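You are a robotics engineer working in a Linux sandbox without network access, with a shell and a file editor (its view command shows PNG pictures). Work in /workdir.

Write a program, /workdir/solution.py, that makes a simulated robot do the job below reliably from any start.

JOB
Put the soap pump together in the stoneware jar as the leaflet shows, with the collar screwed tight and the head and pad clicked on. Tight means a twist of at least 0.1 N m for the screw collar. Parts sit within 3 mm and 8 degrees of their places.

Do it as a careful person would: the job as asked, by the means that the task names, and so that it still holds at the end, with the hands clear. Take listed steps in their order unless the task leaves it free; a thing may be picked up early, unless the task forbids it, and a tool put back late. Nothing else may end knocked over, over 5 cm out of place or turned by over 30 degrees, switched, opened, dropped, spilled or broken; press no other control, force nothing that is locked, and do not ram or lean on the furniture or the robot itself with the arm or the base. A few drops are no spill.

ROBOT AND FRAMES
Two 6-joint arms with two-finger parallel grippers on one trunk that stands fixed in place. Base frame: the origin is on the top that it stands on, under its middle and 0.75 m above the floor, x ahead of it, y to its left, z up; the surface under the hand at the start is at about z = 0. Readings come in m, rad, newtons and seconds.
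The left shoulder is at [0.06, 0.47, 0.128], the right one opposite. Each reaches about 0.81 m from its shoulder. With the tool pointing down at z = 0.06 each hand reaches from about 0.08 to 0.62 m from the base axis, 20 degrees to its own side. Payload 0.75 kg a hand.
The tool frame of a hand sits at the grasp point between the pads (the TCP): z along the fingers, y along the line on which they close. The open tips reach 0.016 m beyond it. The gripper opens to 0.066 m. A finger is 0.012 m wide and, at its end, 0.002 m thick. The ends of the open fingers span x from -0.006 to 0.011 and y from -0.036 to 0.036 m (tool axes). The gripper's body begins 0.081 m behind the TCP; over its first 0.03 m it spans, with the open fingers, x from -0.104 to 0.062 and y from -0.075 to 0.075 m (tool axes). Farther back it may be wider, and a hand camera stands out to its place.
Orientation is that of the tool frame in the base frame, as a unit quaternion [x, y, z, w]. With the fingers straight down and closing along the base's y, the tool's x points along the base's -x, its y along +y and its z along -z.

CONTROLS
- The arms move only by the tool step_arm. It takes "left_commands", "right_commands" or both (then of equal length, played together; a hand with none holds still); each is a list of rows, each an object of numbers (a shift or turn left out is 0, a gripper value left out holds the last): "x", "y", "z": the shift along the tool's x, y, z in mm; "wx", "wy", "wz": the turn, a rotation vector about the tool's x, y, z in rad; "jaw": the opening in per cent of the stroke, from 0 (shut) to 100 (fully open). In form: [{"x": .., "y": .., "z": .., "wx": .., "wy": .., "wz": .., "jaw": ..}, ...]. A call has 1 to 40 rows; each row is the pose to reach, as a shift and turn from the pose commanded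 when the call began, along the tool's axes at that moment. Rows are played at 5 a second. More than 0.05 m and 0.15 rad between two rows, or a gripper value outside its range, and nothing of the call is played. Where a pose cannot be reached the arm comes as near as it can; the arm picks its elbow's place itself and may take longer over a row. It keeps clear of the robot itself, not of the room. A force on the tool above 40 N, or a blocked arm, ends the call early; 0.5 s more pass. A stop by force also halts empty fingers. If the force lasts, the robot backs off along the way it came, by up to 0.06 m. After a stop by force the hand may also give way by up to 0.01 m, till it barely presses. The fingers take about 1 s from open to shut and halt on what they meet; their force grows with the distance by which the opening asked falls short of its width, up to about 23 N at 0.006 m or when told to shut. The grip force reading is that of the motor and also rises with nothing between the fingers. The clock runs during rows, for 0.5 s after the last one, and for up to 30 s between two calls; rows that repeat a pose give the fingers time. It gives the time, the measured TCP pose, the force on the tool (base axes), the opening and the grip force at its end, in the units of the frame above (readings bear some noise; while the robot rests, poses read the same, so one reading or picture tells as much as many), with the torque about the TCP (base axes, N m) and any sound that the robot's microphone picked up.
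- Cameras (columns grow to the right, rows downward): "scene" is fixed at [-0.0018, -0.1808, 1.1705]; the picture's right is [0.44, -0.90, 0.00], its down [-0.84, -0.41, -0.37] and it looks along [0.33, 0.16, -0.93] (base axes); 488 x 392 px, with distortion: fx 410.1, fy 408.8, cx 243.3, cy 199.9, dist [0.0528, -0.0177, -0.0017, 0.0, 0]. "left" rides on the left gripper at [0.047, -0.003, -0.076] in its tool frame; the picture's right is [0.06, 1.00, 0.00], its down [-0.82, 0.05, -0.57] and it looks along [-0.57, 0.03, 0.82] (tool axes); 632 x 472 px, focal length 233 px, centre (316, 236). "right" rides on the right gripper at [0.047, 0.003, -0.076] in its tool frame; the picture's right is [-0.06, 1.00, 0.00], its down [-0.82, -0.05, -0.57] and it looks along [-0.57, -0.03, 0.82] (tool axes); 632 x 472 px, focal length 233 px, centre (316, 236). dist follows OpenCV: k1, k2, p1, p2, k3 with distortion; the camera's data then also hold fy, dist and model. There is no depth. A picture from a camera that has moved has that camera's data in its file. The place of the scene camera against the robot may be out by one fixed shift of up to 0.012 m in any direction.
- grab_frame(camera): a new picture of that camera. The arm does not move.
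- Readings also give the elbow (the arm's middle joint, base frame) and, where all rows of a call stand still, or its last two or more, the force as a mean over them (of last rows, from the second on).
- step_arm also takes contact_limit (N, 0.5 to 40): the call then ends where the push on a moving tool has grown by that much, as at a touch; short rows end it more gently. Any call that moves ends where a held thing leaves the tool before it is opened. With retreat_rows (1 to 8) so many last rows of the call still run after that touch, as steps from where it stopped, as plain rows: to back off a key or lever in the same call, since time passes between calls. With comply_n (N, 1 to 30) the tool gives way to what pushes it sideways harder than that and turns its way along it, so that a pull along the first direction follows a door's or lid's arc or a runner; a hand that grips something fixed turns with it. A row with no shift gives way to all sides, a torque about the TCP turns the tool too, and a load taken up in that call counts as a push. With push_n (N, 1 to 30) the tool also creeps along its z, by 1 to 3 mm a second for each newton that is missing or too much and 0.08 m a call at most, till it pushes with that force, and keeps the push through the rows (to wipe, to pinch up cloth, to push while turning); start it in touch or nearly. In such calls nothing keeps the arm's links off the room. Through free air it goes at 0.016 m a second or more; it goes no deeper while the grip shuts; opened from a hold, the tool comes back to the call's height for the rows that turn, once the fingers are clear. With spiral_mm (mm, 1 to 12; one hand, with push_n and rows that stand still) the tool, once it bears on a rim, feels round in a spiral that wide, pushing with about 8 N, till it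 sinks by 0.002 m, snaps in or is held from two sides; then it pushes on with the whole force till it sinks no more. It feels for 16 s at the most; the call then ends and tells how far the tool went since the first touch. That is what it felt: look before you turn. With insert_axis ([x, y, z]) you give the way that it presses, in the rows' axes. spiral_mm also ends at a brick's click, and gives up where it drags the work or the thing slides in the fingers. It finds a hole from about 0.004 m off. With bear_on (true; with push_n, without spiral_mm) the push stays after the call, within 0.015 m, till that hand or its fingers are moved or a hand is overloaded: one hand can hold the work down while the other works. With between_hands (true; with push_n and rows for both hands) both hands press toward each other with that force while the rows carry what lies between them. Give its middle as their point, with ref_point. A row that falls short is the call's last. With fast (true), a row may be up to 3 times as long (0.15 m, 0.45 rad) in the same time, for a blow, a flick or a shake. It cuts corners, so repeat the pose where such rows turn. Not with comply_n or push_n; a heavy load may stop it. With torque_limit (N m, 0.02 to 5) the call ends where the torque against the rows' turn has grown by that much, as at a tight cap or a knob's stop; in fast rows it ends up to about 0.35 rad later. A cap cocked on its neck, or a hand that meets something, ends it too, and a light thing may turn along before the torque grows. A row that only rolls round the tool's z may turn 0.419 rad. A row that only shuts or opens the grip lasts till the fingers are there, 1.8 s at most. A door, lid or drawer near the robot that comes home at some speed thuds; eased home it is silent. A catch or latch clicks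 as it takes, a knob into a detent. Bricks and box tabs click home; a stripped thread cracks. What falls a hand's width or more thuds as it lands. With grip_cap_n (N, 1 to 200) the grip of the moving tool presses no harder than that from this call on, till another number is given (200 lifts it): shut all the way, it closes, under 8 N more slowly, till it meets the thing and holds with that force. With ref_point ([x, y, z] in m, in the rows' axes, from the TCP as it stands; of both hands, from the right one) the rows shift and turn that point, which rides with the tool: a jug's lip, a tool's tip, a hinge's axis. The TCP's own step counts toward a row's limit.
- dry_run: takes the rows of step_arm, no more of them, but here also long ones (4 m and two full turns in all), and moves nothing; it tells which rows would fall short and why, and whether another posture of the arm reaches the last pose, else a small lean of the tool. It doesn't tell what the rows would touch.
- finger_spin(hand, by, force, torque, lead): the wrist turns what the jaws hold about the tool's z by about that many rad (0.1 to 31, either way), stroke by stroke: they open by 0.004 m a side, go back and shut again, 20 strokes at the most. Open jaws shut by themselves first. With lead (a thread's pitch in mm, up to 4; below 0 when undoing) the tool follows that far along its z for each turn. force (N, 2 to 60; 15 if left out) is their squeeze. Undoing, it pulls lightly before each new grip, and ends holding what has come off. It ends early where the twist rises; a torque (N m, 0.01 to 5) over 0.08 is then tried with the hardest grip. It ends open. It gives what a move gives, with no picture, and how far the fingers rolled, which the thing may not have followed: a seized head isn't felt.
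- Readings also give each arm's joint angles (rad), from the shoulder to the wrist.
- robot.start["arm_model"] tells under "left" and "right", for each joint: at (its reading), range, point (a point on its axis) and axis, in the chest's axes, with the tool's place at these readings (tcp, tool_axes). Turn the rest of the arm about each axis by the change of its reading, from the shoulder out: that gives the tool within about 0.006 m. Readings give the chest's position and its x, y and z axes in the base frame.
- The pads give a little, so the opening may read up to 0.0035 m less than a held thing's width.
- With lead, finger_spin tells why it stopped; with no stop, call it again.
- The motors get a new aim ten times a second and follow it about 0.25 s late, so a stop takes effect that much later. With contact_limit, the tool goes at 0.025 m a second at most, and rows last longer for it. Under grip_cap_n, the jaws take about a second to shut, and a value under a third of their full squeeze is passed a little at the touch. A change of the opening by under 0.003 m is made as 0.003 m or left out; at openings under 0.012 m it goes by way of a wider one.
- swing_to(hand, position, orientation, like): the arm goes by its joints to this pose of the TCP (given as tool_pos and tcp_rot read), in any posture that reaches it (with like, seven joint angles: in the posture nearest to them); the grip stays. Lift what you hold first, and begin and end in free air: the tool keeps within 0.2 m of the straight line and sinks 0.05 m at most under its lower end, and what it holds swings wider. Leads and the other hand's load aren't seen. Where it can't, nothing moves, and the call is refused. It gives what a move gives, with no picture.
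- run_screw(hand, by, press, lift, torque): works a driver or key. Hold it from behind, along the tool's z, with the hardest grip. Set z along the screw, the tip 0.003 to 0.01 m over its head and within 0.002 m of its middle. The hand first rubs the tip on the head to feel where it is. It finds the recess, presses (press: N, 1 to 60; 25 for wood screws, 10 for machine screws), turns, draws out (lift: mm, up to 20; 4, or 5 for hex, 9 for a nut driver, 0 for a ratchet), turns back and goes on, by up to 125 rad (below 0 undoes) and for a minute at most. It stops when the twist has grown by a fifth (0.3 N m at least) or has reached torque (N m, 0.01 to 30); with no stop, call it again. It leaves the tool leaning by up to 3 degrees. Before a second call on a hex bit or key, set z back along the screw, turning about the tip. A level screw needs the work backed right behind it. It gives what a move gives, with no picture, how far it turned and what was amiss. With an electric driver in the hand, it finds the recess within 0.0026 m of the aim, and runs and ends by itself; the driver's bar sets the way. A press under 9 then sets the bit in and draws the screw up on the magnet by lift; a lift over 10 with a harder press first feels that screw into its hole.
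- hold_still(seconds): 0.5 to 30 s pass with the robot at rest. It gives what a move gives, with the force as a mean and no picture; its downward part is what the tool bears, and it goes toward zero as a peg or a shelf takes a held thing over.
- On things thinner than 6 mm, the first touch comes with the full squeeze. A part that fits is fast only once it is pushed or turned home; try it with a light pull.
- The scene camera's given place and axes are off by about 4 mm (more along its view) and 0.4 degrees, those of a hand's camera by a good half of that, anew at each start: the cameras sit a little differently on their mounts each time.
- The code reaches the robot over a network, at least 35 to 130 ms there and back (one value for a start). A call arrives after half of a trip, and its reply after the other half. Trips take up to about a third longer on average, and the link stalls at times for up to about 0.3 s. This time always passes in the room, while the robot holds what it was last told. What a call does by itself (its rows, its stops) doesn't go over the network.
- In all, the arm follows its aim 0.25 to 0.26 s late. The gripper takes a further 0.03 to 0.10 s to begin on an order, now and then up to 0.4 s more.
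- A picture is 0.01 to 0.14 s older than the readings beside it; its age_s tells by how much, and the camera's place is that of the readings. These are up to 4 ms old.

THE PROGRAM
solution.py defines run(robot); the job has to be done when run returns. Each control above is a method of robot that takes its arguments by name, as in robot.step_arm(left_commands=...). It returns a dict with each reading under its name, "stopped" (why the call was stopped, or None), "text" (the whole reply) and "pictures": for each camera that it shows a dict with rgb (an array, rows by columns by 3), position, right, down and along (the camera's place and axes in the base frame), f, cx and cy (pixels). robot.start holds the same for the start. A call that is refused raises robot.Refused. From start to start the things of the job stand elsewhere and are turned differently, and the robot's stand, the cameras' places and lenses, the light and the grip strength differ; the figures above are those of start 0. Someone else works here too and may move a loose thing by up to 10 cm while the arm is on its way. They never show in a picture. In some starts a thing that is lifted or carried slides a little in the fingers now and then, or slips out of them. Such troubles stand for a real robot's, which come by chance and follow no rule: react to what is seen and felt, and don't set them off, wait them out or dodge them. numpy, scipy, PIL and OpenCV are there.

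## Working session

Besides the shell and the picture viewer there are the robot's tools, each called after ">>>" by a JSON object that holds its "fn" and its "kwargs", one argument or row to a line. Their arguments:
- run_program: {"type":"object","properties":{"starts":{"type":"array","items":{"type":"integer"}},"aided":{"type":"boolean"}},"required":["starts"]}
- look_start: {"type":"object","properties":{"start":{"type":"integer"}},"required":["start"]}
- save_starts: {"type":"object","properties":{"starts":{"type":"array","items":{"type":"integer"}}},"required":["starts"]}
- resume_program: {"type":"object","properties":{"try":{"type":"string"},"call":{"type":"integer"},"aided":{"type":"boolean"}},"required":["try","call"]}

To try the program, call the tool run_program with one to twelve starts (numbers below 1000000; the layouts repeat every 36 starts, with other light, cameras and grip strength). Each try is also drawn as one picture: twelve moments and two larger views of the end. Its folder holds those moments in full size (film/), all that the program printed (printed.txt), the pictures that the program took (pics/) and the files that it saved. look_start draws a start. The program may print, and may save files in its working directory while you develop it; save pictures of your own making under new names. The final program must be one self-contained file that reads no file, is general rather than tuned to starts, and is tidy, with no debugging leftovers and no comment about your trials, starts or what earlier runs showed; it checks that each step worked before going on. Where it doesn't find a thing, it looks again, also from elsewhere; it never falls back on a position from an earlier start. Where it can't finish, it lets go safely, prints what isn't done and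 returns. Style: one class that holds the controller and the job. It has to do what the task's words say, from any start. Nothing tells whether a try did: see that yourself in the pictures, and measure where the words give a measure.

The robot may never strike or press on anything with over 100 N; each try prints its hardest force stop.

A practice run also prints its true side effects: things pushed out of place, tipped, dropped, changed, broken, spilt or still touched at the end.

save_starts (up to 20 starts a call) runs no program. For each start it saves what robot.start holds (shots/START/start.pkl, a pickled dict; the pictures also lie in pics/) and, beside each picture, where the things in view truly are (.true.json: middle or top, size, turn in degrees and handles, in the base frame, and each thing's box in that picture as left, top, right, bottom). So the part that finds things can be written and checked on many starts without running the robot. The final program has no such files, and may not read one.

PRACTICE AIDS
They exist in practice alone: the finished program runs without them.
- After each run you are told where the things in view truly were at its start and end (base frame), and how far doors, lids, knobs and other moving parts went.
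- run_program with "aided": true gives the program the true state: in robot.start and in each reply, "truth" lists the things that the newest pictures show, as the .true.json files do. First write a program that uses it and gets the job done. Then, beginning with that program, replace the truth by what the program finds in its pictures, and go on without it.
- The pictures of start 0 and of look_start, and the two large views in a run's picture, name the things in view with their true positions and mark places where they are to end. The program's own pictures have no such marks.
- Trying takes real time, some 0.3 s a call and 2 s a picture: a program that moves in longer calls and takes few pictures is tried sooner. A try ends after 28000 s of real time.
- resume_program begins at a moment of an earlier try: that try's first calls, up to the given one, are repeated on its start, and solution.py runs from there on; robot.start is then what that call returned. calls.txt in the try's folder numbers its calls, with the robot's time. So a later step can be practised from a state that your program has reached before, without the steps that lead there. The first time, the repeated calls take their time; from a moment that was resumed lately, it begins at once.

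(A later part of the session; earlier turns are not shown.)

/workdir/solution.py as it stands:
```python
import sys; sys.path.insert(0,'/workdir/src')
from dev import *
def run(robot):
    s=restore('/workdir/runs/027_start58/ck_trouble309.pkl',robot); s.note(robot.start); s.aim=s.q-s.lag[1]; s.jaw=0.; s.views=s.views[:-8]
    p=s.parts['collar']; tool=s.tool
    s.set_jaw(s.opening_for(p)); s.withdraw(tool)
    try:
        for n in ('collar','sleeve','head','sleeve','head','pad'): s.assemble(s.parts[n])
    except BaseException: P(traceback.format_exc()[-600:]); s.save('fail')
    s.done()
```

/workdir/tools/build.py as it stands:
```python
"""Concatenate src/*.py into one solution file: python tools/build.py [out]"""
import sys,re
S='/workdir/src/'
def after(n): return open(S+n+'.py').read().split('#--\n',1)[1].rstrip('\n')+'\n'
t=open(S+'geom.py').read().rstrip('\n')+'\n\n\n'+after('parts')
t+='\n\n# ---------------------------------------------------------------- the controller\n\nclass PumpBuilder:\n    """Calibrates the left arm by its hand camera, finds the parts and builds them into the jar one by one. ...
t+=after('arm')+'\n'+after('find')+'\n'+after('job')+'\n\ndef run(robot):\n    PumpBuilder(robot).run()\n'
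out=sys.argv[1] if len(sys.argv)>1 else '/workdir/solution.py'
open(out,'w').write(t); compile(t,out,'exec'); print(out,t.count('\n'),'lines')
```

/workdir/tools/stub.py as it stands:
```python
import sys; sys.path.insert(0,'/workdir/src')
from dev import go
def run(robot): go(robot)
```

```bash
cd /workdir && cat src/geom.py
```

```text
"""Put the soap pump together in the stoneware jar, using the left arm and its hand camera."""
import re
from contextlib import suppress
from types import SimpleNamespace as Record

import cv2
import numpy as np
from scipy.spatial import ConvexHull
from scipy.spatial.transform import Rotation

MM = 1e-3
UP = np.array([0., 0., 1.])


# ---------------------------------------------------------------- poses (4 x 4 matrices)

def pose(shift=(0, 0, 0), turn=(0, 0, 0)):
    """Pose from a shift and a rotation vector."""
    T = np.eye(4)
    T[:3, :3] = cv2.Rodrigues(np.array(turn, float))[0]
    T[:3, 3] = shift
    return T


def apply(T, points):
    moved = np.atleast_2d(points) @ np.swapaxes(T[..., :3, :3], -1, -2) + T[..., None, :3, 3]
    return moved[..., 0, :] if np.ndim(points) == 1 else moved


def offset(A, B):
    """Shift and rotation vector that lead from pose B to pose A."""
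    turn = A[..., :3, :3] @ np.swapaxes(B[..., :3, :3], -1, -2)
    sine = (turn - np.swapaxes(turn, -1, -2))[..., (2, 0, 1), (1, 2, 0)]
    angle = np.arctan2(np.linalg.norm(sine, axis=-1), np.trace(turn, axis1=-2, axis2=-1) - 1)
    return np.concatenate([A[..., :3, 3] - B[..., :3, 3], unit(sine) * angle[..., None]], -1)


def nudged(T, step):
    """The pose shifted by step[:3] and turned about its own origin by step[3:]."""
    out = pose(T[:3, 3] + step[:3], step[3:])
    out[:3, :3] = out[:3, :3] @ T[:3, :3]
    return out


def raised(T, height):
    return pose(UP * height) @ T


def turned(angle, about=2):
    return pose(turn=np.eye(3)[about] * angle)


def unit(v):
    return v / np.maximum(np.linalg.norm(v, axis=-1, keepdims=True), 1e-12)


inv = np.linalg.inv


# ---------------------------------------------------------------- shapes (given in mm)

def lathe(profile, shift=(0, 0, 0), turn=(0, 0, 0)):
    """Solid of revolution; the (radius, height) profile goes up the outer wall first."""
    return Record(kind='lathe', profile=np.array(profile, float) * MM, T=pose(np.array(shift) * MM, turn))


def sphere(radius, shift):
    return Record(kind='sphere', radius=radius * MM, T=pose(np.array(shift) * MM))


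def hull(corners, lines=()):
    corners = np.array(corners, float) * MM
    planes = np.unique(ConvexHull(corners).equations.round(9), axis=0)
    return Record(kind='hull', corners=corners, planes=planes, lines=np.array(lines, float) * MM, T=np.eye(4))


def block(x, y, z):
    corners = [(a, b, c) for a in x for b in y for c in z]
    lines = [(corners[i], corners[i | bit]) for i in range(8) for bit in (1, 2, 4) if not i & bit]
    return hull(corners, lines)


def piece_edges(piece, eye, step):
    """Points and tangents on the creases and on the outline of a piece seen from the eye."""
    found = []

    def line(a, b):
        count = int(np.clip(np.linalg.norm(b - a) / step, 1, 80))
        found.append((a + (b - a) * (np.arange(count)[:, None] + .5) / count, np.tile(unit(b - a), (count, 1))))

    def circle(centre, radius, u, v):
        count = int(np.clip(2 * np.pi * radius / step, 12, 120))
        angle = np.arange(count)[:, None] * 2 * np.pi / count
        cos, sin = np.cos(angle), np.sin(angle)
        found.append((centre + radius * (u * cos + v * sin), v * cos - u * sin))

    if piece.kind == 'hull':
        for a, b in piece.lines:
            line(a, b)
    elif piece.kind == 'sphere':
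        share = min(piece.radius ** 2 / (eye @ eye), 1)
        u = unit(np.cross(eye, (.3, .5, .8)))
        circle(eye * share, piece.radius * np.sqrt(1 - share), u, np.cross(unit(eye), u))
    else:
        for radius, height in np.unique(piece.profile, axis=0):
            if radius:
                circle(UP * height, radius, *np.eye(3)[:2])
        bearing, distance = np.arctan2(eye[1], eye[0]), np.hypot(eye[0], eye[1])
        for (r1, z1), (r2, z2) in zip(piece.profile[:-1], piece.profile[1:]):
            if z2 > z1 and abs(reach := r1 + (r2 - r1) / (z2 - z1) * (eye[2] - z1)) < distance:
                for angle in bearing + np.arccos(reach / distance) * np.array([1, -1]):
                    out = np.array([np.cos(angle), np.sin(angle), 0])
                    line(r1 * out + z1 * UP, r2 * out + z2 * UP)
    if not found:
        return np.zeros((0, 3)), np.zeros((0, 3))
    return tuple(np.concatenate(column) for column in zip(*found))


def piece_hits(piece, eye, rays):
    """Distance along each unit ray from the eye to the piece, infinite where it misses."""
    with np.errstate(all='ignore'):
        if piece.kind == 'hull':
            slope = rays @ piece.planes[:, :3].T
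            cut = -(piece.planes[:, :3] @ eye + piece.planes[:, 3]) / slope
            enter, leave = np.where(slope < 0, cut, -np.inf).max(1), np.where(slope > 0, cut, np.inf).min(1)
            return np.where((enter < leave) & (enter > 0), enter, np.inf)
        along = rays @ eye
        if piece.kind == 'sphere':
            return np.nan_to_num(-along - np.sqrt(along ** 2 - eye @ eye + piece.radius ** 2), nan=np.inf)
        out = np.full(len(rays), np.inf)
        near = eye @ eye - along ** 2 < (piece.profile ** 2).sum(1).max()
        if near.any():
            (r1, z1), (dr, dz) = piece.profile[:-1].T, np.diff(piece.profile, axis=0).T
            dx, dy, up = rays[near].T[:, :, None]
            a, b = r1 * dz + (eye[2] - z1) * dr, up * dr
            root = dz * np.sqrt((a * dx - b * eye[0]) ** 2 + (a * dy - b * eye[1]) ** 2
                                - (dz * (eye[0] * dy - eye[1] * dx)) ** 2)
            half = dz ** 2 * (eye[0] * dx + eye[1] * dy) - a * b
            cut = (np.array([root, -root]) - half) / (dz ** 2 * (dx * dx + dy * dy) - b * b)
            r, z = np.hypot(eye[0] + cut * dx, eye[1] + cut * dy) - r1, eye[2] + cut * up - z1
            share = (r * dr + z * dz) / (dr * dr + dz * dz)
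            on_wall = (cut > 0) & (share >= 0) & (share <= 1) & (np.abs(r * dz - z * dr) < 1e-9)
            out[near] = np.where(on_wall, cut, np.inf).min((0, 2))
        return out


def hits(things, eye, rays):
    """Distance along each ray to the nearest of the things."""
    out = np.full(len(rays), np.inf)
    for thing in things:
        for piece in thing.shape:
            T = thing.T @ piece.T
            out = np.minimum(out, piece_hits(piece, (eye - T[:3, 3]) @ T[:3, :3], rays @ T[:3, :3]))
    return out


def gap_to(things, points):
    """Rough signed distance from each point to the things, with their hollows filled."""
    out = np.full(points.shape[:-1], np.inf)
    for thing in things:
        for piece in thing.shape:
            T = thing.T @ piece.T
            local = (points - T[:3, 3]) @ T[:3, :3]
            if piece.kind == 'hull':
                out = np.minimum(out, (local @ piece.planes[:, :3].T + piece.planes[:, 3]).max(-1))
            elif piece.kind == 'sphere':
                out = np.minimum(out, np.linalg.norm(local, axis=-1) - piece.radius)
            else:
                radius, height = np.hypot(local[..., 0], local[..., 1]), local[..., 2]
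                for (r1, z1), (r2, z2) in zip(piece.profile[:-1], piece.profile[1:]):
                    if z2 > z1:
                        side = (radius - np.interp(height, (z1, z2), (r1, r2))) * (z2 - z1) / np.hypot(r2 - r1, z2 - z1)
                        out = np.minimum(out, np.maximum(side, np.maximum(z1 - height, height - z2)))
    return out


def finger_shape(opening, margin=0.):
    """The two wedge fingers in the tool frame, for an opening in metres."""
    front, back, front_root, back_root = np.array([[9, 0, 15.5], [-1.3, -.1, 15.4], [18, 19.06, -28.5], [-17.8, 4.54, -28.5]])
    wedge = [(x, y, 15.5 + margin) for x in (-1.3 - margin, 9 + margin) for y in (-margin, .3 + margin)]
    wedge += [(x, y, -74.5) for x in (-35 - margin, 27.4 + margin) for y in (9.2 - margin, 39 + margin)]
    slide = [(x, y, z) for x in (-31, 32) for y in (9, 70) for z in (-74.5, -49.5)]
    lines = np.array([(front, back), (front, front_root), (back, back_root)])
    half, pieces = np.array([0, opening / 2 / MM, 0]), []
    for side in ((1, 1, 1), (1, -1, 1)):
        pieces += [hull((wedge + half) * side, (lines + half) * side), hull((slide + half) * side)]
    return pieces


# ---------------------------------------------------------------- pictures and edge fitting

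def make_view(picture):
    """A picture with its camera pose; the square root evens out the noise of dark and bright."""
    rgb, f, cx, cy = (picture[key] for key in ('rgb', 'f', 'cx', 'cy'))
    if 'dist' in picture:
        given, square = (np.array([[f, 0, cx], [0, fy, cy], [0, 0, 1]]) for fy in (picture['fy'], f))
        rgb = cv2.undistort(rgb, given, np.array(picture['dist'], float), None, square)
    T = pose(picture['position'])
    u, _, v = np.linalg.svd(np.c_[picture['right'], picture['down'], picture['along']])
    T[:3, :3] = u @ v
    image = cv2.GaussianBlur(np.sqrt(rgb.astype(np.float32) + 4) * 16, (0, 0), .7)
    return Record(rgb=rgb, image=image, glitter=glitter_of(image), T=T, f=f, centre=np.array([cx, cy]) - .5, hand=[], load=[], covered=None)


def glitter_of(image):
    """Strength of small spots and corners, which straight edges lack."""
    return np.sqrt(np.maximum(cv2.cornerMinEigenVal(image.mean(-1), 5), 0))


def project(view, points):
    local = (points - view.T[:3, 3]) @ view.T[:3, :3]
    return local[..., :2] / np.maximum(local[..., 2:], 1e-3) * view.f + view.centre


def rays_through(view, pixels):
    flat = (pixels - view.centre) / view.f
    return unit(np.concatenate([flat, np.ones_like(flat[..., :1])], -1) @ view.T[:3, :3].T)


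def in_frame(view, pixels, border=3):
    return (pixels > border).all(-1) & (pixels < np.array(view.rgb.shape[1::-1]) - border - 1).all(-1)


def sample(image, pixels):
    pixels = pixels.astype(np.float32)
    return cv2.remap(image, pixels[..., 0], pixels[..., 1], cv2.INTER_LINEAR, borderMode=cv2.BORDER_REPLICATE)


def visible_edges(view, thing, others=(), spacing=3):
    """The thing's edge points that the view shows, with pixel normals and their pull in space."""
    eye, found = view.T[:3, 3], []
    for piece in thing.shape:
        T = thing.T @ piece.T
        local = (eye - T[:3, 3]) @ T[:3, :3]
        points, tangents = piece_edges(piece, local, spacing * max(np.linalg.norm(local), .05) / view.f)
        found.append((apply(T, points), tangents @ T[:3, :3].T))
    points, tangents = (np.concatenate(column) for column in zip(*found))
    total = len(points)
    keep = in_frame(view, project(view, points))
    points, tangents = points[keep], tangents[keep]
    distance = np.linalg.norm(points - eye, axis=1)
    keep = hits([thing, *others], eye, (points - eye) / distance[:, None]) > distance - .6 * MM
    points, tangents = points[keep], tangents[keep]
    pixels = project(view, points)
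    along = unit(project(view, points + tangents * 1e-5) - pixels)
    normals = np.c_[-along[:, 1], along[:, 0]]
    local = (points - eye) @ view.T[:3, :3]
    pull = np.c_[normals, -(normals * local[:, :2]).sum(1) / local[:, 2]] * (view.f / local[:, 2:])
    return Record(points=points, pixels=pixels, normals=normals, pull=pull @ view.T[:3, :3].T, total=total)


def edge_peaks(view, edges, reach):
    """Offsets and weights of the picture's edges that cross each edge normal within reach pixels."""
    steps = np.arange(-reach - .5, reach + .51, .5)
    if not len(edges.pixels):
        return np.zeros((0, len(steps) - 4)), np.zeros((0, len(steps) - 4))
    across = edges.pixels[:, None] + steps[:, None] * edges.normals[:, None]
    along = (edges.normals[:, ::-1] * (1, -1))[:, None]
    profile = sum(sample(view.image, across + side * along) for side in (-1, 0, 1)) / 3
    slope = np.linalg.norm(profile[:, 2:] - profile[:, :-2], axis=2)
    before, here, after = slope[:, :-2], slope[:, 1:-1], slope[:, 2:]
    peak = (here > before) & (here >= after) & (here > 1.5)
    shift = .25 * (before - after) / np.minimum(before - 2 * here + after, -1e-6)
    return steps[2:-2] + np.where(peak, shift, 0), np.where(peak, here ** 2 / (here ** 2 + 36), 0)


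def solve_edges(slopes, offsets, weights, prior, expected, blur):
    """Robust step that lays edge points on picture edges; also its information and each point's support."""
    step = np.zeros(slopes.shape[1])
    for _ in range(40):
        near = weights * np.exp(-.5 * ((offsets - (slopes @ step)[:, None]) / blur) ** 2)
        support = near.sum(1)
        trust = support / (support + .08) / max(blur, 1) ** 2
        target = (near * offsets).sum(1) / np.maximum(support, 1e-12)
        information = (slopes.T * trust) @ slopes
        before, step = step, np.linalg.solve(information + prior, slopes.T @ (trust * target) + prior @ expected)
        if blur <= .7 and np.abs(slopes @ (step - before)).max(initial=0) < .01:
            break
        blur = max(.7, blur * .8)
    return step, information, np.minimum(support, 1)


def fit(thing, views, spread, others=(), reaches=(8, 4, 2), spacing=3, floor=None):
    """Move the thing onto its edges in the views, held to where it is by the spread (6 x 6 or 6 sigmas).

    With floor, which gives the height of points over their support, the thing is also made to rest on that.
    Sets its score, the mean support of its edge points, and how many of them were in sight."""
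    held, start = inv(spread if np.ndim(spread) == 2 else np.diag(np.square(spread))), thing.T
    for reach in reaches:
        rows, prior, expected = [], held, offset(start, thing.T)
        for view in views:
            edges = visible_edges(view, thing, [*others, *view.hand], spacing)
            slopes = np.c_[edges.pull, np.cross(edges.points - thing.T[:3, 3], edges.pull)]
            rows.append((slopes, *edge_peaks(view, edges, reach)))
        if floor:
            points = apply(thing.T, thing.outline)
            heights = floor(points) / (.15 * MM)
            slope = np.r_[UP, np.cross(points[heights.argmin()] - thing.T[:3, 3], UP)] / (.15 * MM)
            prior = held + np.outer(slope, slope)
            expected = np.linalg.solve(prior, held @ expected - slope * heights.min())
        step, information, support = solve_edges(*map(np.concatenate, zip(*rows)), prior, expected, reach / 2)
        thing.T = nudged(thing.T, step)
    thing.score, thing.seen = support.sum() / (len(support) + 5), len(support)
    return thing


def outline(shape):
    """Points spread over the creases and walls of a shape."""
    eyes = np.array([(1, 0, 0), (0, 1, 0), (.7, .7, 0), (.7, -.7, 0), (0, 0, 1)])
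    points = np.vstack([apply(piece.T, piece_edges(piece, eye, 6 * MM)[0]) for piece in shape for eye in eyes])
    return np.unique(points.round(4), axis=0)


def best_of(things):
    return max(things, key=lambda thing: thing.score)


def peaks(values, count, apart):
    """Indices of the highest local maxima of a map that lie some cells apart."""
    values = values.astype(np.float32)
    top = np.argwhere(values >= cv2.dilate(values, np.ones((2 * apart + 1,) * 2, np.uint8)))
    return [tuple(index) for index in top[np.argsort(-values[tuple(top.T)])[:count]]]


def flat(shift, turn):
    """Spread of a thing that stands flat on its support."""
    return [shift, shift, 1e-5, 1e-5, 1e-5, turn]


def spread_about(frame, sigmas, T):
    """Spread of the pose T of a thing that may shift along, and turn about, the axes of a frame."""
    effect = np.kron(np.eye(2), frame[:3, :3])
    effect[:3, 3:] = np.cross(frame[:3, :3].T, (T - frame)[:3, 3]).T
    return effect * np.square(sigmas) @ effect.T


def variant(thing, T):
    """A copy of the thing at another pose."""
    return Record(**{**vars(thing), 'T': T})


def tilt(T):
    return np.arccos(np.clip(T[..., 2, 2], -1, 1))


def heading(T):
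    return np.arctan2(T[..., 1, 0], T[..., 0, 0])


def wrapped(angle):
    return (angle + np.pi) % (2 * np.pi) - np.pi


def angles(step, start=0, stop=360):
    return np.radians(np.arange(start, stop, step))
```

```bash
cd /workdir && python tools/build.py
```

```text
/workdir/solution.py 1585 lines
```

>>> {"fn": "run_program", "kwargs": {
  "starts": [1015,1039]
}}

```text
start 1015: the program ran to its end; ended at 1111 s after 540 calls; force stops 0; side effects: none; picture: runs/030_start1015/film.png
truly, at the start (base frame, m): neck seal middle [0.265, 0.325, 0.013], turned -90.0 degrees; pump barrel middle [0.435, 0.33, 0.039], turned -90.0 degrees; dip tube middle [0.435, 0.27, 0.04], turned -90.0 degrees; valve ball middle [0.234, 0.143, 0.014], turned -48.0 degrees; pump spring middle [0.515, 0.204, 0.009], turned 92.0 degrees; piston middle [0.265, 0.005, 0.038], turned -90.0 degrees; guide ring middle [0.28, 0.166, 0.017], turned -91.0 degrees; lock sleeve middle [0.23, 0.192, 0.014], turned 104.0 degrees; screw collar middle [0.491, 0.106, 0.021], turned -66.0 degrees; spout head middle [0.363, 0.052, 0.016], turned -89.0 degrees; thumb pad middle [0.34, 0.325, 0.013], turned -90.0 degrees; white spray button middle [0.399, 0.446, 0.109], slid to -0.0 (shut 0.0, open 0.005); spray hood middle [0.399, 0.446, 0.106], turned -25.0 degrees; blue spray button middle [0.461, 0.436, 0.124], slid to -0.0 (shut 0.0, open 0.005); spray top middle [0.399, 0.446, 0.053], turned -25.0 degrees; bottle cap middle [0.3, -0.33, 0.081], turned -85.0 degrees
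truly, at the end (base frame, m): guide ring middle [0.381, 0.169, 0.137], turned -1.0 degrees; lock sleeve middle [0.375, 0.17, 0.154], turned -92.0 degrees; screw collar middle [0.38, 0.169, 0.126], turned 111.0 degrees; spout head middle [0.362, 0.17, 0.178], turned -90.0 degrees; thumb pad middle [0.381, 0.169, 0.194], turned -110.0 degrees; stoneware jar middle [0.38, 0.169, 0.066], turned -91.0 degrees; bottle cap middle [0.3, -0.33, 0.081], turned -85.0 degrees; parts board middle [0.36, 0.17, 0.022], turned -90.0 degrees; bottle cap middle [0.39, -0.335, 0.081], turned -95.0 degrees; medium travel bottle middle [0.3, -0.33, 0.043], turned -85.0 degrees; blue spray button middle [0.461, 0.436, 0.124], slid to -0.0 (shut 0.0, open 0.005); white spray button middle [0.399, 0.446, 0.109], slid to -0.0 (shut 0.0, open 0.005); medium travel bottle middle [0.39, -0.335, 0.043], turned -95.0 degrees; spray top middle [0.461, 0.436, 0.061], turned 20.0 degrees; spray top middle [0.399, 0.446, 0.053], turned -25.0 degrees; soap pump middle [0.562, 0.451, 0.163], slid to -0.0 (shut 0.0, open 0.011)
truly, parts that move: white spray button slides from 0 (shut) to 5 (open) mm: -0 at the start, -0 to -0 on the way, -0 at the end; blue spray button slides from 0 (shut) to 5 (open) mm: -0 at the start, -0 to -0 on the way, -0 at the end; soap pump slides from 0 (shut) to 11 (open) mm: -0 at the start, -0 to -0 on the way, -0 at the end; pump swivel turns from 0 (shut) to 360 (open) degrees: 0 at the start, 0 to 0 on the way, 0 at the end
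Trying again, as the spring would not go in.
The soap pump is put together.

start 1039: the program ran to its end; ended at 1162 s after 454 calls; force stops 0; side effects: none; picture: runs/030_start1039/film.png
truly, at the start (base frame, m): neck seal middle [0.265, 0.325, 0.013], turned -90.0 degrees; pump barrel middle [0.435, 0.33, 0.039], turned -90.0 degrees; dip tube middle [0.435, 0.27, 0.04], turned -90.0 degrees; valve ball middle [0.234, 0.148, 0.014], turned -163.0 degrees; pump spring middle [0.248, 0.278, 0.021], turned 81.0 degrees; piston middle [0.265, 0.005, 0.038], turned -90.0 degrees; guide ring middle [0.319, 0.259, 0.017], turned -111.0 degrees; lock sleeve middle [0.229, 0.213, 0.014], turned -163.0 degrees; screw collar middle [0.503, 0.056, 0.019], turned 173.0 degrees; spout head middle [0.486, 0.264, 0.016], turned 103.0 degrees; thumb pad middle [0.34, 0.325, 0.013], turned -90.0 degrees; bottle cap middle [0.3, -0.33, 0.081], turned -85.0 degrees; white spray button middle [0.399, 0.446, 0.109], slid to -0.0 (shut 0.0, open 0.005); spray hood middle [0.399, 0.446, 0.106], turned -25.0 degrees; bottle cap middle [0.39, -0.335, 0.081], turned -95.0 degrees; blue spray button middle [0.461, 0.436, 0.124], slid to -0.0 (shut 0.0, open 0.005)
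truly, at the end (base frame, m): guide ring middle [0.382, 0.17, 0.137], turned -150.0 degrees; lock sleeve middle [0.376, 0.17, 0.154], turned -92.0 degrees; screw collar middle [0.381, 0.17, 0.126], turned -12.0 degrees; spout head middle [0.362, 0.171, 0.178], turned -92.0 degrees; thumb pad middle [0.381, 0.17, 0.194], turned -102.0 degrees; stoneware jar middle [0.381, 0.17, 0.066], turned -93.0 degrees; bottle cap middle [0.3, -0.33, 0.081], turned -85.0 degrees; bottle cap middle [0.39, -0.335, 0.081], turned -95.0 degrees; parts board middle [0.36, 0.17, 0.022], turned -90.0 degrees; medium travel bottle middle [0.3, -0.33, 0.043], turned -85.0 degrees; medium travel bottle middle [0.39, -0.335, 0.043], turned -95.0 degrees; soap pump middle [0.562, 0.451, 0.163], slid to -0.0 (shut 0.0, open 0.011); pump swivel middle [0.558, 0.451, 0.143], turned to 0.0 degrees (shut 0.0, open 360.0); pump collar middle [0.558, 0.451, 0.075], turned -3.0 degrees; funnel middle [0.495, -0.32, 0.038], turned 110.0 degrees; jar lid middle [0.29, -0.2, 0.029], turned 0.0 degrees
truly, parts that move: white spray button slides from 0 (shut) to 5 (open) mm: -0 at the start, -0 to -0 on the way, -0 at the end; blue spray button slides from 0 (shut) to 5 (open) mm: -0 at the start, -0 to -0 on the way, -0 at the end; soap pump slides from 0 (shut) to 11 (open) mm: -0 at the start, -0 to -0 on the way, -0 at the end; pump swivel turns from 0 (shut) to 360 (open) degrees: 0 at the start, 0 to 0 on the way, 0 at the end
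The soap pump is put together.
```

```bash
cd /workdir && cp solution.py fallback_030.py; ls runs/030_start1015; cat runs/030_start1015/printed.txt; grep -c . runs/030_start1015/calls.txt
```

```text
calls.txt
film
film.png
pics
printed.txt
solution.py
Trying again, as the spring would not go in.
The soap pump is put together.
540
```

View /workdir/runs/030_start1015/film.png

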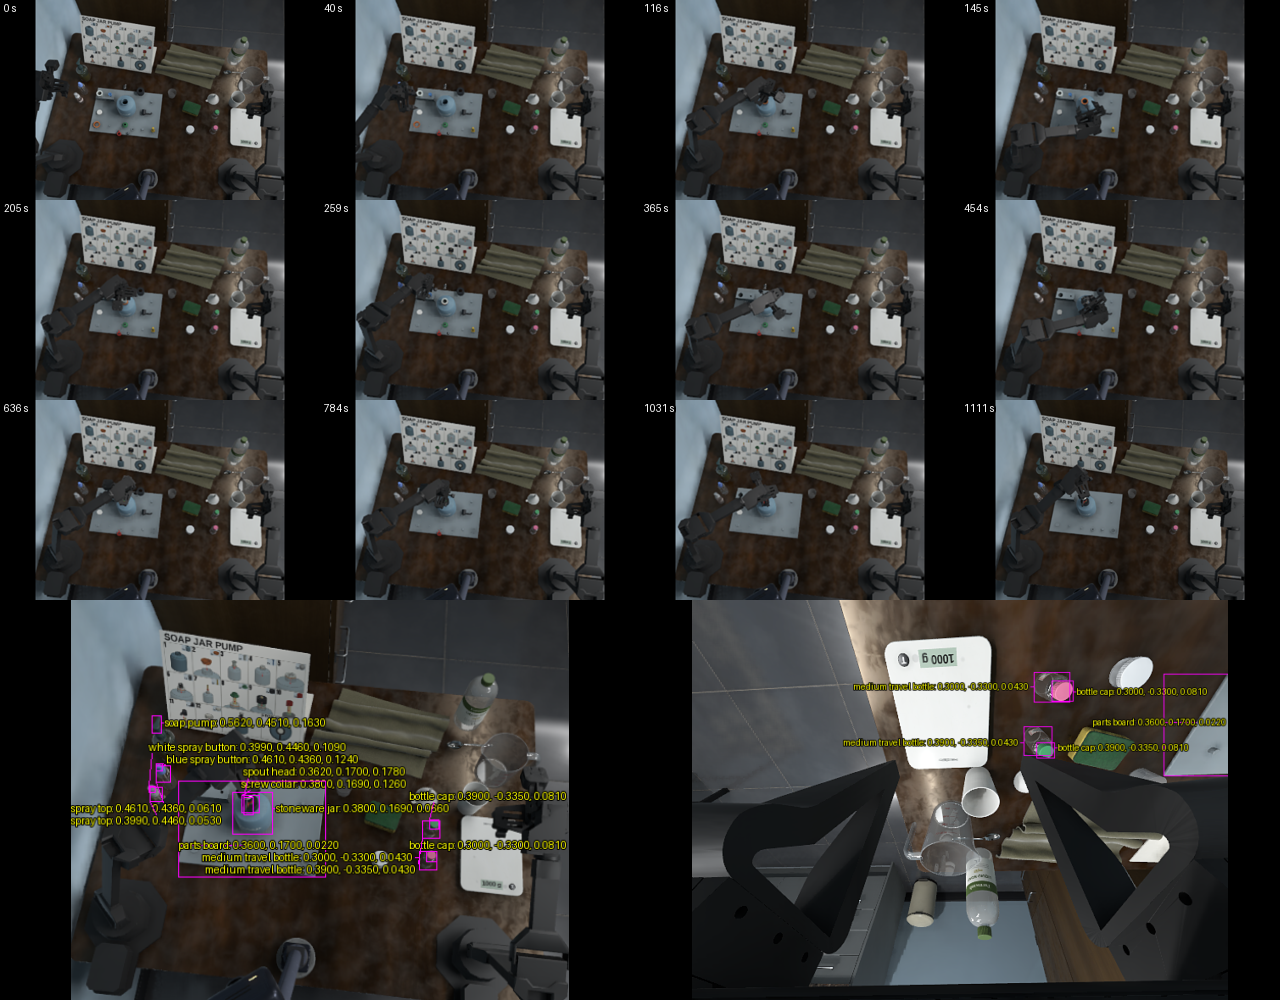

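```bash
cd /workdir && cp tools/stub.py solution.py && cat tools/lg.sh
```

```text
#!/bin/bash
# condensed log: only what is unusual, plus head/pad/collar
grep -v "^== \|^  located.*looks +0\|^  mouth\|^  in hand\|^     bore\|^  grasp gap\|^     search" $1/log.txt | sed 's/stopped in row.*at \(4.\) N.*/STOP \1/; s/ TRUE / T /; s/  */ /g' | cut -c1-${2:-170}
```

>>> {"fn": "run_program", "kwargs": {
  "starts": [48,36,51,50],
  "aided": true
}}

```text
start 48: the program ran to its end; ended at 2002 s after 468 calls; force stops 0; side effects: none; picture: runs/031_start48/film.png
truly, at the start (base frame, m): neck seal middle [0.265, 0.325, 0.013], turned -90.0 degrees; pump barrel middle [0.435, 0.33, 0.039], turned -90.0 degrees; dip tube middle [0.435, 0.27, 0.04], turned -90.0 degrees; valve ball middle [0.303, 0.235, 0.014], turned 108.0 degrees; pump spring middle [0.2, 0.045, 0.01], turned 90.0 degrees; piston middle [0.265, 0.005, 0.038], turned -90.0 degrees; guide ring middle [0.228, 0.264, 0.017], turned 92.0 degrees; lock sleeve middle [0.285, 0.169, 0.014], turned -73.0 degrees; screw collar middle [0.385, -0.021, 0.021], turned -14.0 degrees; spout head middle [0.519, 0.085, 0.009], turned -64.0 degrees; thumb pad middle [0.34, 0.325, 0.013], turned -90.0 degrees; bottle cap middle [0.3, -0.33, 0.081], turned -85.0 degrees; blue spray button middle [0.461, 0.436, 0.124], slid to -0.0 (shut 0.0, open 0.005); bottle cap middle [0.39, -0.335, 0.081], turned -95.0 degrees; stoneware jar middle [0.38, 0.17, 0.066], turned -90.0 degrees; spray top middle [0.461, 0.436, 0.061], turned 20.0 degrees
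truly, at the end (base frame, m): neck seal middle [0.381, 0.17, 0.123], turned -52.0 degrees; pump barrel middle [0.381, 0.17, 0.101], turned -100.0 degrees; piston middle [0.381, 0.17, 0.147], turned -140.0 degrees; guide ring middle [0.381, 0.17, 0.138], turned 73.0 degrees; screw collar middle [0.385, -0.021, 0.021], turned -14.0 degrees; spout head middle [0.519, 0.085, 0.009], turned -64.0 degrees; thumb pad middle [0.34, 0.325, 0.013], turned -90.0 degrees; dosing cup middle [0.495, -0.08, 0.024], turned -70.0 degrees; stoneware jar middle [0.381, 0.169, 0.066], turned -90.0 degrees; sponge middle [0.42, -0.2, 0.016]; parts board middle [0.36, 0.17, 0.022], turned -90.0 degrees; jar lid middle [0.29, -0.2, 0.029], turned 0.0 degrees; travel jar middle [0.29, -0.2, 0.016], turned 0.0 degrees; bottle cap middle [0.3, -0.33, 0.081], turned -85.0 degrees; bottle cap middle [0.39, -0.335, 0.081], turned -95.0 degrees; medium travel bottle middle [0.3, -0.33, 0.043], turned -85.0 degrees
truly, parts that move: blue spray button slides from 0 (shut) to 5 (open) mm: -0 at the start, -0 to -0 on the way, -0 at the end; white spray button slides from 0 (shut) to 5 (open) mm: -0 at the start, -0 to -0 on the way, -0 at the end; soap pump slides from 0 (shut) to 11 (open) mm: -0 at the start, -0 to -0 on the way, -0 at the end; pump swivel turns from 0 (shut) to 360 (open) degrees: 0 at the start, 0 to 0 on the way, 0 at the end
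Trying again, as the collar was not found.
Trying again, as the collar was not found.
Trying again, as the collar was not found.
Trying again, as the collar was not found.
Trying again, as the collar was not found.
Trying again, as the collar was not found.
Trying again, as the collar was not found.

start 36: the program ran to its end; ended at 999 s after 468 calls; force stops 0; side effects: none; picture: runs/031_start36/film.png
truly, at the start (base frame, m): neck seal middle [0.265, 0.325, 0.013], turned -90.0 degrees; pump barrel middle [0.435, 0.33, 0.039], turned -90.0 degrees; dip tube middle [0.435, 0.27, 0.04], turned -90.0 degrees; valve ball middle [0.305, 0.206, 0.014], turned 45.0 degrees; pump spring middle [0.486, 0.224, 0.021], turned 169.0 degrees; piston middle [0.265, 0.005, 0.038], turned -90.0 degrees; guide ring middle [0.286, 0.131, 0.017], turned -117.0 degrees; lock sleeve middle [0.23, 0.135, 0.014], turned -88.0 degrees; screw collar middle [0.21, -0.033, 0.017], turned -24.0 degrees; spout head middle [0.504, -0.007, 0.013], turned 45.0 degrees; thumb pad middle [0.34, 0.325, 0.013], turned -90.0 degrees; white spray button middle [0.399, 0.446, 0.109], slid to -0.0 (shut 0.0, open 0.005); spray hood middle [0.399, 0.446, 0.106], turned -25.0 degrees; blue spray button middle [0.461, 0.436, 0.124], slid to -0.0 (shut 0.0, open 0.005); spray top middle [0.399, 0.446, 0.053], turned -25.0 degrees; spray top middle [0.461, 0.436, 0.061], turned 20.0 degrees
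truly, at the end (base frame, m): guide ring middle [0.378, 0.171, 0.137], turned -176.0 degrees; lock sleeve middle [0.371, 0.171, 0.154], turned -97.0 degrees; screw collar middle [0.378, 0.171, 0.126], turned 125.0 degrees; spout head middle [0.358, 0.173, 0.177], turned -97.0 degrees; thumb pad middle [0.377, 0.171, 0.194], turned -76.0 degrees; stoneware jar middle [0.378, 0.171, 0.066], turned -97.0 degrees; bottle cap middle [0.3, -0.33, 0.081], turned -85.0 degrees; parts board middle [0.36, 0.17, 0.022], turned -90.0 degrees; bottle cap middle [0.39, -0.335, 0.081], turned -95.0 degrees; medium travel bottle middle [0.3, -0.33, 0.043], turned -85.0 degrees; blue spray button middle [0.461, 0.436, 0.124], slid to -0.0 (shut 0.0, open 0.005); medium travel bottle middle [0.39, -0.335, 0.043], turned -95.0 degrees; white spray button middle [0.399, 0.446, 0.109], slid to -0.0 (shut 0.0, open 0.005); spray hood middle [0.399, 0.446, 0.106], turned -25.0 degrees; spray top middle [0.461, 0.436, 0.061], turned 20.0 degrees; spray top middle [0.399, 0.446, 0.053], turned -25.0 degrees
truly, parts that move: white spray button slides from 0 (shut) to 5 (open) mm: -0 at the start, -0 to -0 on the way, -0 at the end; blue spray button slides from 0 (shut) to 5 (open) mm: -0 at the start, -0 to -0 on the way, -0 at the end; soap pump slides from 0 (shut) to 11 (open) mm: -0 at the start, -0 to -0 on the way, -0 at the end; pump swivel turns from 0 (shut) to 360 (open) degrees: 0 at the start, 0 to 0 on the way, 0 at the end
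The soap pump is put together.

start 51: the program ran to its end; ended at 1140 s after 600 calls; force stops 1, the hardest at 91 N; side effects: none; picture: runs/031_start51/film.png
truly, at the start (base frame, m): neck seal middle [0.215, 0.325, 0.013], turned -90.0 degrees; pump barrel middle [0.385, 0.33, 0.039], turned -90.0 degrees; dip tube middle [0.385, 0.27, 0.04], turned -90.0 degrees; valve ball middle [0.255, 0.112, 0.014], turned -73.0 degrees; pump spring middle [0.153, 0.308, 0.009], turned -92.0 degrees; piston middle [0.215, 0.005, 0.038], turned -90.0 degrees; guide ring middle [0.158, 0.256, 0.01], turned -73.0 degrees; lock sleeve middle [0.21, 0.254, 0.014], turned -66.0 degrees; screw collar middle [0.161, -0.015, 0.018], turned -1.0 degrees; spout head middle [0.415, 0.045, 0.016], turned 82.0 degrees; thumb pad middle [0.29, 0.325, 0.013], turned -90.0 degrees; blue spray button middle [0.411, 0.436, 0.124], slid to -0.0 (shut 0.0, open 0.005); white spray button middle [0.349, 0.446, 0.109], slid to -0.0 (shut 0.0, open 0.005); spray hood middle [0.349, 0.446, 0.106], turned -25.0 degrees; soap pump middle [0.512, 0.451, 0.163], slid to -0.0 (shut 0.0, open 0.011); spray top middle [0.411, 0.436, 0.061], turned 20.0 degrees
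truly, at the end (base frame, m): neck seal middle [0.338, 0.16, 0.123], turned -175.0 degrees; pump barrel middle [0.338, 0.159, 0.101], turned -94.0 degrees; piston middle [0.348, 0.14, 0.147], turned -114.0 degrees; guide ring middle [0.264, 0.04, 0.017], turned 1.0 degrees; lock sleeve middle [0.211, 0.252, 0.014], turned -66.0 degrees; screw collar middle [0.161, -0.017, 0.018], turned -3.0 degrees; spout head middle [0.416, 0.043, 0.016], turned 83.0 degrees; thumb pad middle [0.291, 0.323, 0.013], turned -90.0 degrees; stoneware jar middle [0.338, 0.16, 0.066], turned -92.0 degrees; bottle cap middle [0.34, -0.335, 0.081], turned -95.0 degrees; bottle cap middle [0.25, -0.33, 0.081], turned -85.0 degrees; medium travel bottle middle [0.34, -0.335, 0.043], turned -95.0 degrees; medium travel bottle middle [0.25, -0.33, 0.043], turned -85.0 degrees; parts board middle [0.311, 0.168, 0.022], turned -90.0 degrees; dosing cup middle [0.445, -0.08, 0.024], turned -70.0 degrees; jar lid middle [0.24, -0.2, 0.029], turned 0.0 degrees
truly, parts that move: blue spray button slides from 0 (shut) to 5 (open) mm: -0 at the start, -0 to -0 on the way, -0 at the end; white spray button slides from 0 (shut) to 5 (open) mm: -0 at the start, -0 to -0 on the way, -0 at the end; soap pump slides from 0 (shut) to 11 (open) mm: -0 at the start, -0 to -0 on the way, -0 at the end; pump swivel turns from 0 (shut) to 360 (open) degrees: 0 at the start, 0 to 0 on the way, 0 at the end
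Trying again, as the arm was stopped: stopped in row 1 (left hand): the force on the tool passed its limit at 91 N (the readings are from after the stop); the commanded pose is now the measured one.
Trying again, as the guide would not go in.
Trying again, as the guide would not go in.
Trying again, as the jar had to be found again.
Trying again, as the guide would not go in.
Trying again, as the guide would not go in.
Trying again, as the guide would not go in.
Trying again, as the guide would not go in.
Trying again, as the guide would not go in.
Giving up, as the guide could not be built in.
Not done, or not seen to be home: guide, collar, sleeve, head, pad.

start 50: the program ran to its end; ended at 1014 s after 486 calls; force stops 0; side effects: none; picture: runs/031_start50/film.png
truly, at the start (base frame, m): neck seal middle [0.215, 0.375, 0.013], turned -90.0 degrees; pump barrel middle [0.385, 0.38, 0.039], turned -90.0 degrees; dip tube middle [0.385, 0.32, 0.04], turned -90.0 degrees; valve ball middle [0.165, 0.157, 0.007], turned -124.0 degrees; pump spring middle [0.353, 0.013, 0.014], turned 102.0 degrees; piston middle [0.215, 0.055, 0.038], turned -90.0 degrees; guide ring middle [0.248, 0.308, 0.017], turned -100.0 degrees; lock sleeve middle [0.168, 0.29, 0.011], turned -4.0 degrees; screw collar middle [0.27, 0.127, 0.021], turned -99.0 degrees; spout head middle [0.439, 0.109, 0.012], turned -178.0 degrees; thumb pad middle [0.29, 0.375, 0.013], turned -90.0 degrees; blue spray button middle [0.411, 0.486, 0.124], slid to -0.0 (shut 0.0, open 0.005); white spray button middle [0.349, 0.496, 0.109], slid to -0.0 (shut 0.0, open 0.005); spray hood middle [0.349, 0.496, 0.106], turned -25.0 degrees; spray top middle [0.411, 0.486,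 0.061], turned 20.0 degrees; spray top middle [0.349, 0.496, 0.053], turned -25.0 degrees
truly, at the end (base frame, m): piston middle [0.327, 0.219, 0.147], turned -139.0 degrees; guide ring middle [0.327, 0.218, 0.137], turned -130.0 degrees; lock sleeve middle [0.322, 0.22, 0.154], turned -99.0 degrees; screw collar middle [0.327, 0.219, 0.126], turned 49.0 degrees; spout head middle [0.439, 0.109, 0.012], turned -177.0 degrees; thumb pad middle [0.291, 0.375, 0.013], turned -90.0 degrees; bottle cap middle [0.34, -0.285, 0.081], turned -95.0 degrees; stoneware jar middle [0.327, 0.219, 0.066], turned -99.0 degrees; bottle cap middle [0.25, -0.28, 0.081], turned -85.0 degrees; blue spray button middle [0.411, 0.486, 0.124], slid to -0.0 (shut 0.0, open 0.005); medium travel bottle middle [0.34, -0.285, 0.043], turned -95.0 degrees; medium travel bottle middle [0.25, -0.28, 0.043], turned -85.0 degrees; parts board middle [0.311, 0.22, 0.022], turned -90.0 degrees; soap pump middle [0.512, 0.501, 0.163], slid to -0.0 (shut 0.0, open 0.011); pump swivel middle [0.508, 0.501, 0.143], turned to 0.0 degrees (shut 0.0, open 360.0); funnel middle [0.445, -0.27, 0.038], turned 110.0 degrees
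truly, parts that move: blue spray button slides from 0 (shut) to 5 (open) mm: -0 at the start, -0 to -0 on the way, -0 at the end; white spray button slides from 0 (shut) to 5 (open) mm: -0 at the start, -0 to -0 on the way, -0 at the end; soap pump slides from 0 (shut) to 11 (open) mm: -0 at the start, -0 to -0 on the way, -0 at the end; pump swivel turns from 0 (shut) to 360 (open) degrees: 0 at the start, 0 to 0 on the way, 0 at the end
Trying again, as there is no clear way.
Trying again, as there is no clear way.
Trying again, as there is no clear way.
Trying again, as there is no clear way.
Trying again, as there is no clear way.
Trying again, as there is no clear way.
Trying again, as there is no clear way.
Trying again, as there is no clear way.
Giving up, as the head could not be built in.
Not done, or not seen to be home: head, pad.
```

```bash
cd /workdir; bash tools/lg.sh runs/031_start51 240 | grep -v "confirm .* True" | head -120
```

```text
 mount [ 0.7 -0.1 -0.5]
>> seal call 17 t=54 real 129
 plan seal lean 0 slant 3 
 led (-0.8 -0.1) (0.6 -0.0) (0.7 0.0) (0.9 -0.1) (-0.4 -0.6) (-0.2 -0.3) 1/4 2/7 3/9
 inspect seal True [ 0.5 0.7 115.8] tilt 6 yaw 0.73+0.50 n393 T c[1. 0.] foot 113 tilt 5 yaw 180.0
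 press seal call 41
 138.1@2 130.4@2 128.8@3 127.9@4 123.6@5 123.4@18 141.9@-3
 inspect seal True [ -0.3 -0.1 112.9] tilt 8 yaw 0.67+0.46 n423 T c[0. 0.] foot 109 tilt 7 yaw -179.0
 press seal call 51
 133.9@1 127.5@1 126.8@4 123.2@1 118.9@8 118.9@19 139.5@-3
 inspect seal True [ -0.3 -0.2 112.3] tilt 5 yaw 0.61+0.51 n429 T c[0. 0.] foot 110 tilt 6 yaw -179.0
>> barrel call 61 t=181 real 312
 plan barrel lean 0 slant 1 
 led (-0.7 -0.3) (0.2 0.7) 3/2 7/7 13/12 18/17 22/22 28/27 33/32 38/37 43/42 47/47 52/52 57/56
 inspect barrel True [-0.8 -1.5 64.3] tilt 2 yaw 0.64+0.34 n263 T c[-1. -1.] foot 62 tilt 5 yaw -98.0
 press barrel call 89
 [96 step_arm] ['stopped in row 1 (left hand): the force on the tool passed its limit at 91 N (the readings are from after the stop); the commanded']
 138.4@3 130.7@2 129.8@5 128.9@4 127.5@10 127.0@15 130.4@-2
!! TROUBLE call 96 RuntimeError: the arm was stopped: stopped in row 1 (left hand): the force on the tool passed its limit at 91 N (the readings are from after the stop); the commanded pose is now the measured one < ['finish', 'press', 'wit
 inspect barrel True [-0.8 -0.3 62.6] tilt 1 yaw 0.69+0.33 n220 T c[0. 0.] foot 62 tilt 0 yaw -95.0
>> tube call 101 t=257 real 464
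 plan tube lean 0 slant 1 
 led (1.6 3.1) (-0.2 -0.1) 3/4 8/9 14/14 19/19 23/24 29/29 34/34 39/39 43/44 48/49 55/54 58/59 60/60
 inspect tube True T c[0. 1.] foot 15 tilt 1 yaw -47.0
>> ball call 133 t=318 real 565
 plan ball lean -30 slant 30 
 led (-0.6 -0.1) (-0.4 -1.0) 3/3
 inspect ball True T c[0. 0.] foot 76 tilt 115 yaw 168.0
>> spring call 152 t=362 real 641
 plan spring lean 60 slant 28 
 led (1.5 -0.2) (1.2 0.7) (0.2 0.9) (0.9 -1.2) (0.2 -0.1) 4/4 9/9 13/13
 inspect spring True T c[0. 1.] foot 81 tilt 179 yaw -121.0
>> piston call 177 t=420 real 751
 plan piston lean 0 slant 1 
 led (-3.3 -1.5) (0.2 0.0) 3/4 6/7
 inspect piston True [ 0.2 0.2 119.1] tilt 0 yaw 0.69+0.54 n220 T c[0. 0.] foot 118 tilt 0 yaw -89.0
 press piston call 197
 189.9@2 183.1@2 183.3@-2 181.5@6 181.5@8 181.5@7 180.4@12 175.6@13 172.0@21 189.1@-3
 inspect piston True [ -0.5 0.6 109.9] tilt 1 yaw 0.69+0.47 n169 T c[-1. 0.] foot 109 tilt 1 yaw -89.0
>> guide call 210 t=496 real 872
 plan guide lean 30 slant 31 
 led (1.4 -0.3) (0.4 0.2) -1/3 -1/6 (0.7 1.1) (1.8 1.5) -1/2 -0/6 (0.2 0.5) -1/3 -0/6 (0.6 -0.1) (0.4 -0.9) -1/3 -1/5 (1.2 1.0) (1.7 0.0) -1/2 -0/6 (-2.5 0.6) (-2.8 -0.1) -1/3 -1/5 (0.1 -1.1) (3.6 0.5) -1/2 -0/6 (1.7 1.6) (1.4 2.0) -1/3 -0/
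!! TROUBLE call 256 RuntimeError: the guide would not go in < ['put_on', 'lead_in'] T c[0. 2.] foot 179 tilt 4 yaw 85.0
 led (-0.6 0.2) (0.7 -0.4) (1.3 -0.3) (-0.1 -0.0) -2/2 0/5 13/7 11/12 17/17 23/22 26/27 31/32 35/37 35/42 (1.1 1.4) (3.0 0.2) 34/37 35/40 35/42 (2.7 3.6) (2.4 2.8) 34/38 36/41 36/42 (1.4 2.4) (2.7 0.9) 35/37 36/42 (4.0 1.4) (3.9 1.6) 35/39 
!! TROUBLE call 307 RuntimeError: the guide would not go in < ['put_on', 'lead_in'] T c[-1. 1.] foot 169 tilt 42 yaw 56.0
!! jar shifted [ 3.8 -3. 0. ] true [0.334, 0.166, 0.066] [0.3 0.2]
!! TROUBLE call 313 RuntimeError: the jar had to be found again < ['put_on', 'check_jar'] T c[-85. -94.] foot 145 tilt 34 yaw 106.0
 plan guide lean 0 slant 1 
 confirm guide False [-0.1 1.7 -4.6] tilt 10 0.14+0.11
 located guide [ -73.6 -113. 0.5] tilt 1 looks +3 19s T c[ -73. -112.] foot 0 tilt 0 yaw -138.0
 plan guide lean 0 slant 1 
 led (-2.0 -0.7) (-0.4 -0.6) (-0.5 1.0) (0.5 0.4) (0.8 0.0) (-0.1 -0.7) 5/4 9/9 14/14 18/19 24/24 28/29 33/34 35/39 36/41 (0.2 1.7) 36/39 36/42 (0.5 1.0) (-1.1 -0.8) 35/39 36/42 (1.1 0.9) (1.1 0.7) 36/39 36/42 (-1.1 1.0) 37/39 41/44 42/48 (
!! TROUBLE call 388 RuntimeError: the guide would not go in < ['put_on', 'lead_in'] T c[-3. 2.] foot 179 tilt 14 yaw -135.0
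!! jar shifted [ 1. -3.6 0. ] true [0.336, 0.163, 0.066] [0.3 0.2]
 led (1.5 -1.2) (0.2 -1.9) (-0.8 0.6) (0.6 -0.4) (-1.0 -0.1) (-0.0 0.1) 4/4 8/9 13/14 18/19 21/24 25/28 30/31 33/36 34/39 35/41 (-0.9 1.1) 34/38 35/41 36/42 (-0.4 0.4) (-0.2 0.0) 34/39 34/40 (1.6 -0.7) (1.8 0.3) 33/37 34/39 35/40 (-1.4 2.3)
!! TROUBLE call 441 RuntimeError: the guide would not go in < ['put_on', 'lead_in'] T c[0. 0.] foot 181 tilt 1 yaw -152.0
 led (0.9 -0.3) (0.4 0.2) 3/3 8/8 12/13 17/18 21/23 28/28 30/33 33/37 34/40 35/41 (-0.9 1.0) 35/38 35/41 (-1.0 -0.8) 34/38 34/40 (1.0 0.8) 34/37 35/41 (-2.4 1.3) (-2.5 1.1) 34/38 35/41 36/42 (-0.0 -0.3) (1.1 -0.8) 34/39 35/41 (-1.5 2.6) (-0
!! TROUBLE call 485 RuntimeError: the guide would not go in < ['put_on', 'lead_in'] T c[-1. 0.] foot 184 tilt 1 yaw -142.0
 plan guide lean 0 slant 1 
 led (-2.4 -1.0) (-0.4 -0.0) (-0.6 0.8) (-0.2 0.4) 5/3 10/8 16/13 21/18 24/23 29/28 34/33 34/38 35/41 (-1.2 -1.5) (-1.1 -1.6) 34/38 34/40 (0.0 -0.8) (0.0 -0.3) 35/37 35/41 (-2.2 -0.3) (-3.5 -1.7) 35/38 36/42 (0.9 -1.5) (1.4 -1.3) 34/39 35/4
!! TROUBLE call 545 RuntimeError: the guide would not go in < ['put_on', 'lead_in'] T c[2. 2.] foot 183 tilt 0 yaw 20.0
 led (-1.8 0.3) (-0.8 -1.2) (-0.2 -0.1) 3/4 9/9 15/14 19/19 23/24 28/29 34/34 35/39 35/41 (-0.9 -1.0) 34/38 34/40 (0.2 -0.4) (-1.0 0.9) 35/37 35/41 (-2.4 -0.2) (-2.3 -0.5) 35/38 35/41 (0.5 -2.0) 34/38 34/40 (-4.6 0.6) (-3.4 0.8) 36/37 37/42
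!! TROUBLE call 591 RuntimeError: the guide would not go in < ['put_on', 'lead_in'] T c[2. 3.] foot 182 tilt 0 yaw 11.0
FINAL seal c[0. 0.] foot 110 tilt 0 yaw -175.0 | barrel c[ 0. -1.] foot 62 tilt 0 yaw -94.0 | tube c[0. 0.] foot 15 tilt 1 yaw -76.0 | ball c[-8. 10.] foot 76 tilt 113 yaw 162.0 | spring c[ 1. -1.] foot 81 tilt 179 yaw -121.0 | piston c[ 10
end call 600 real 2745 cpu 85 {'swing_to': 3, 'step_arm': 2594, 'grab_frame': 39}
```

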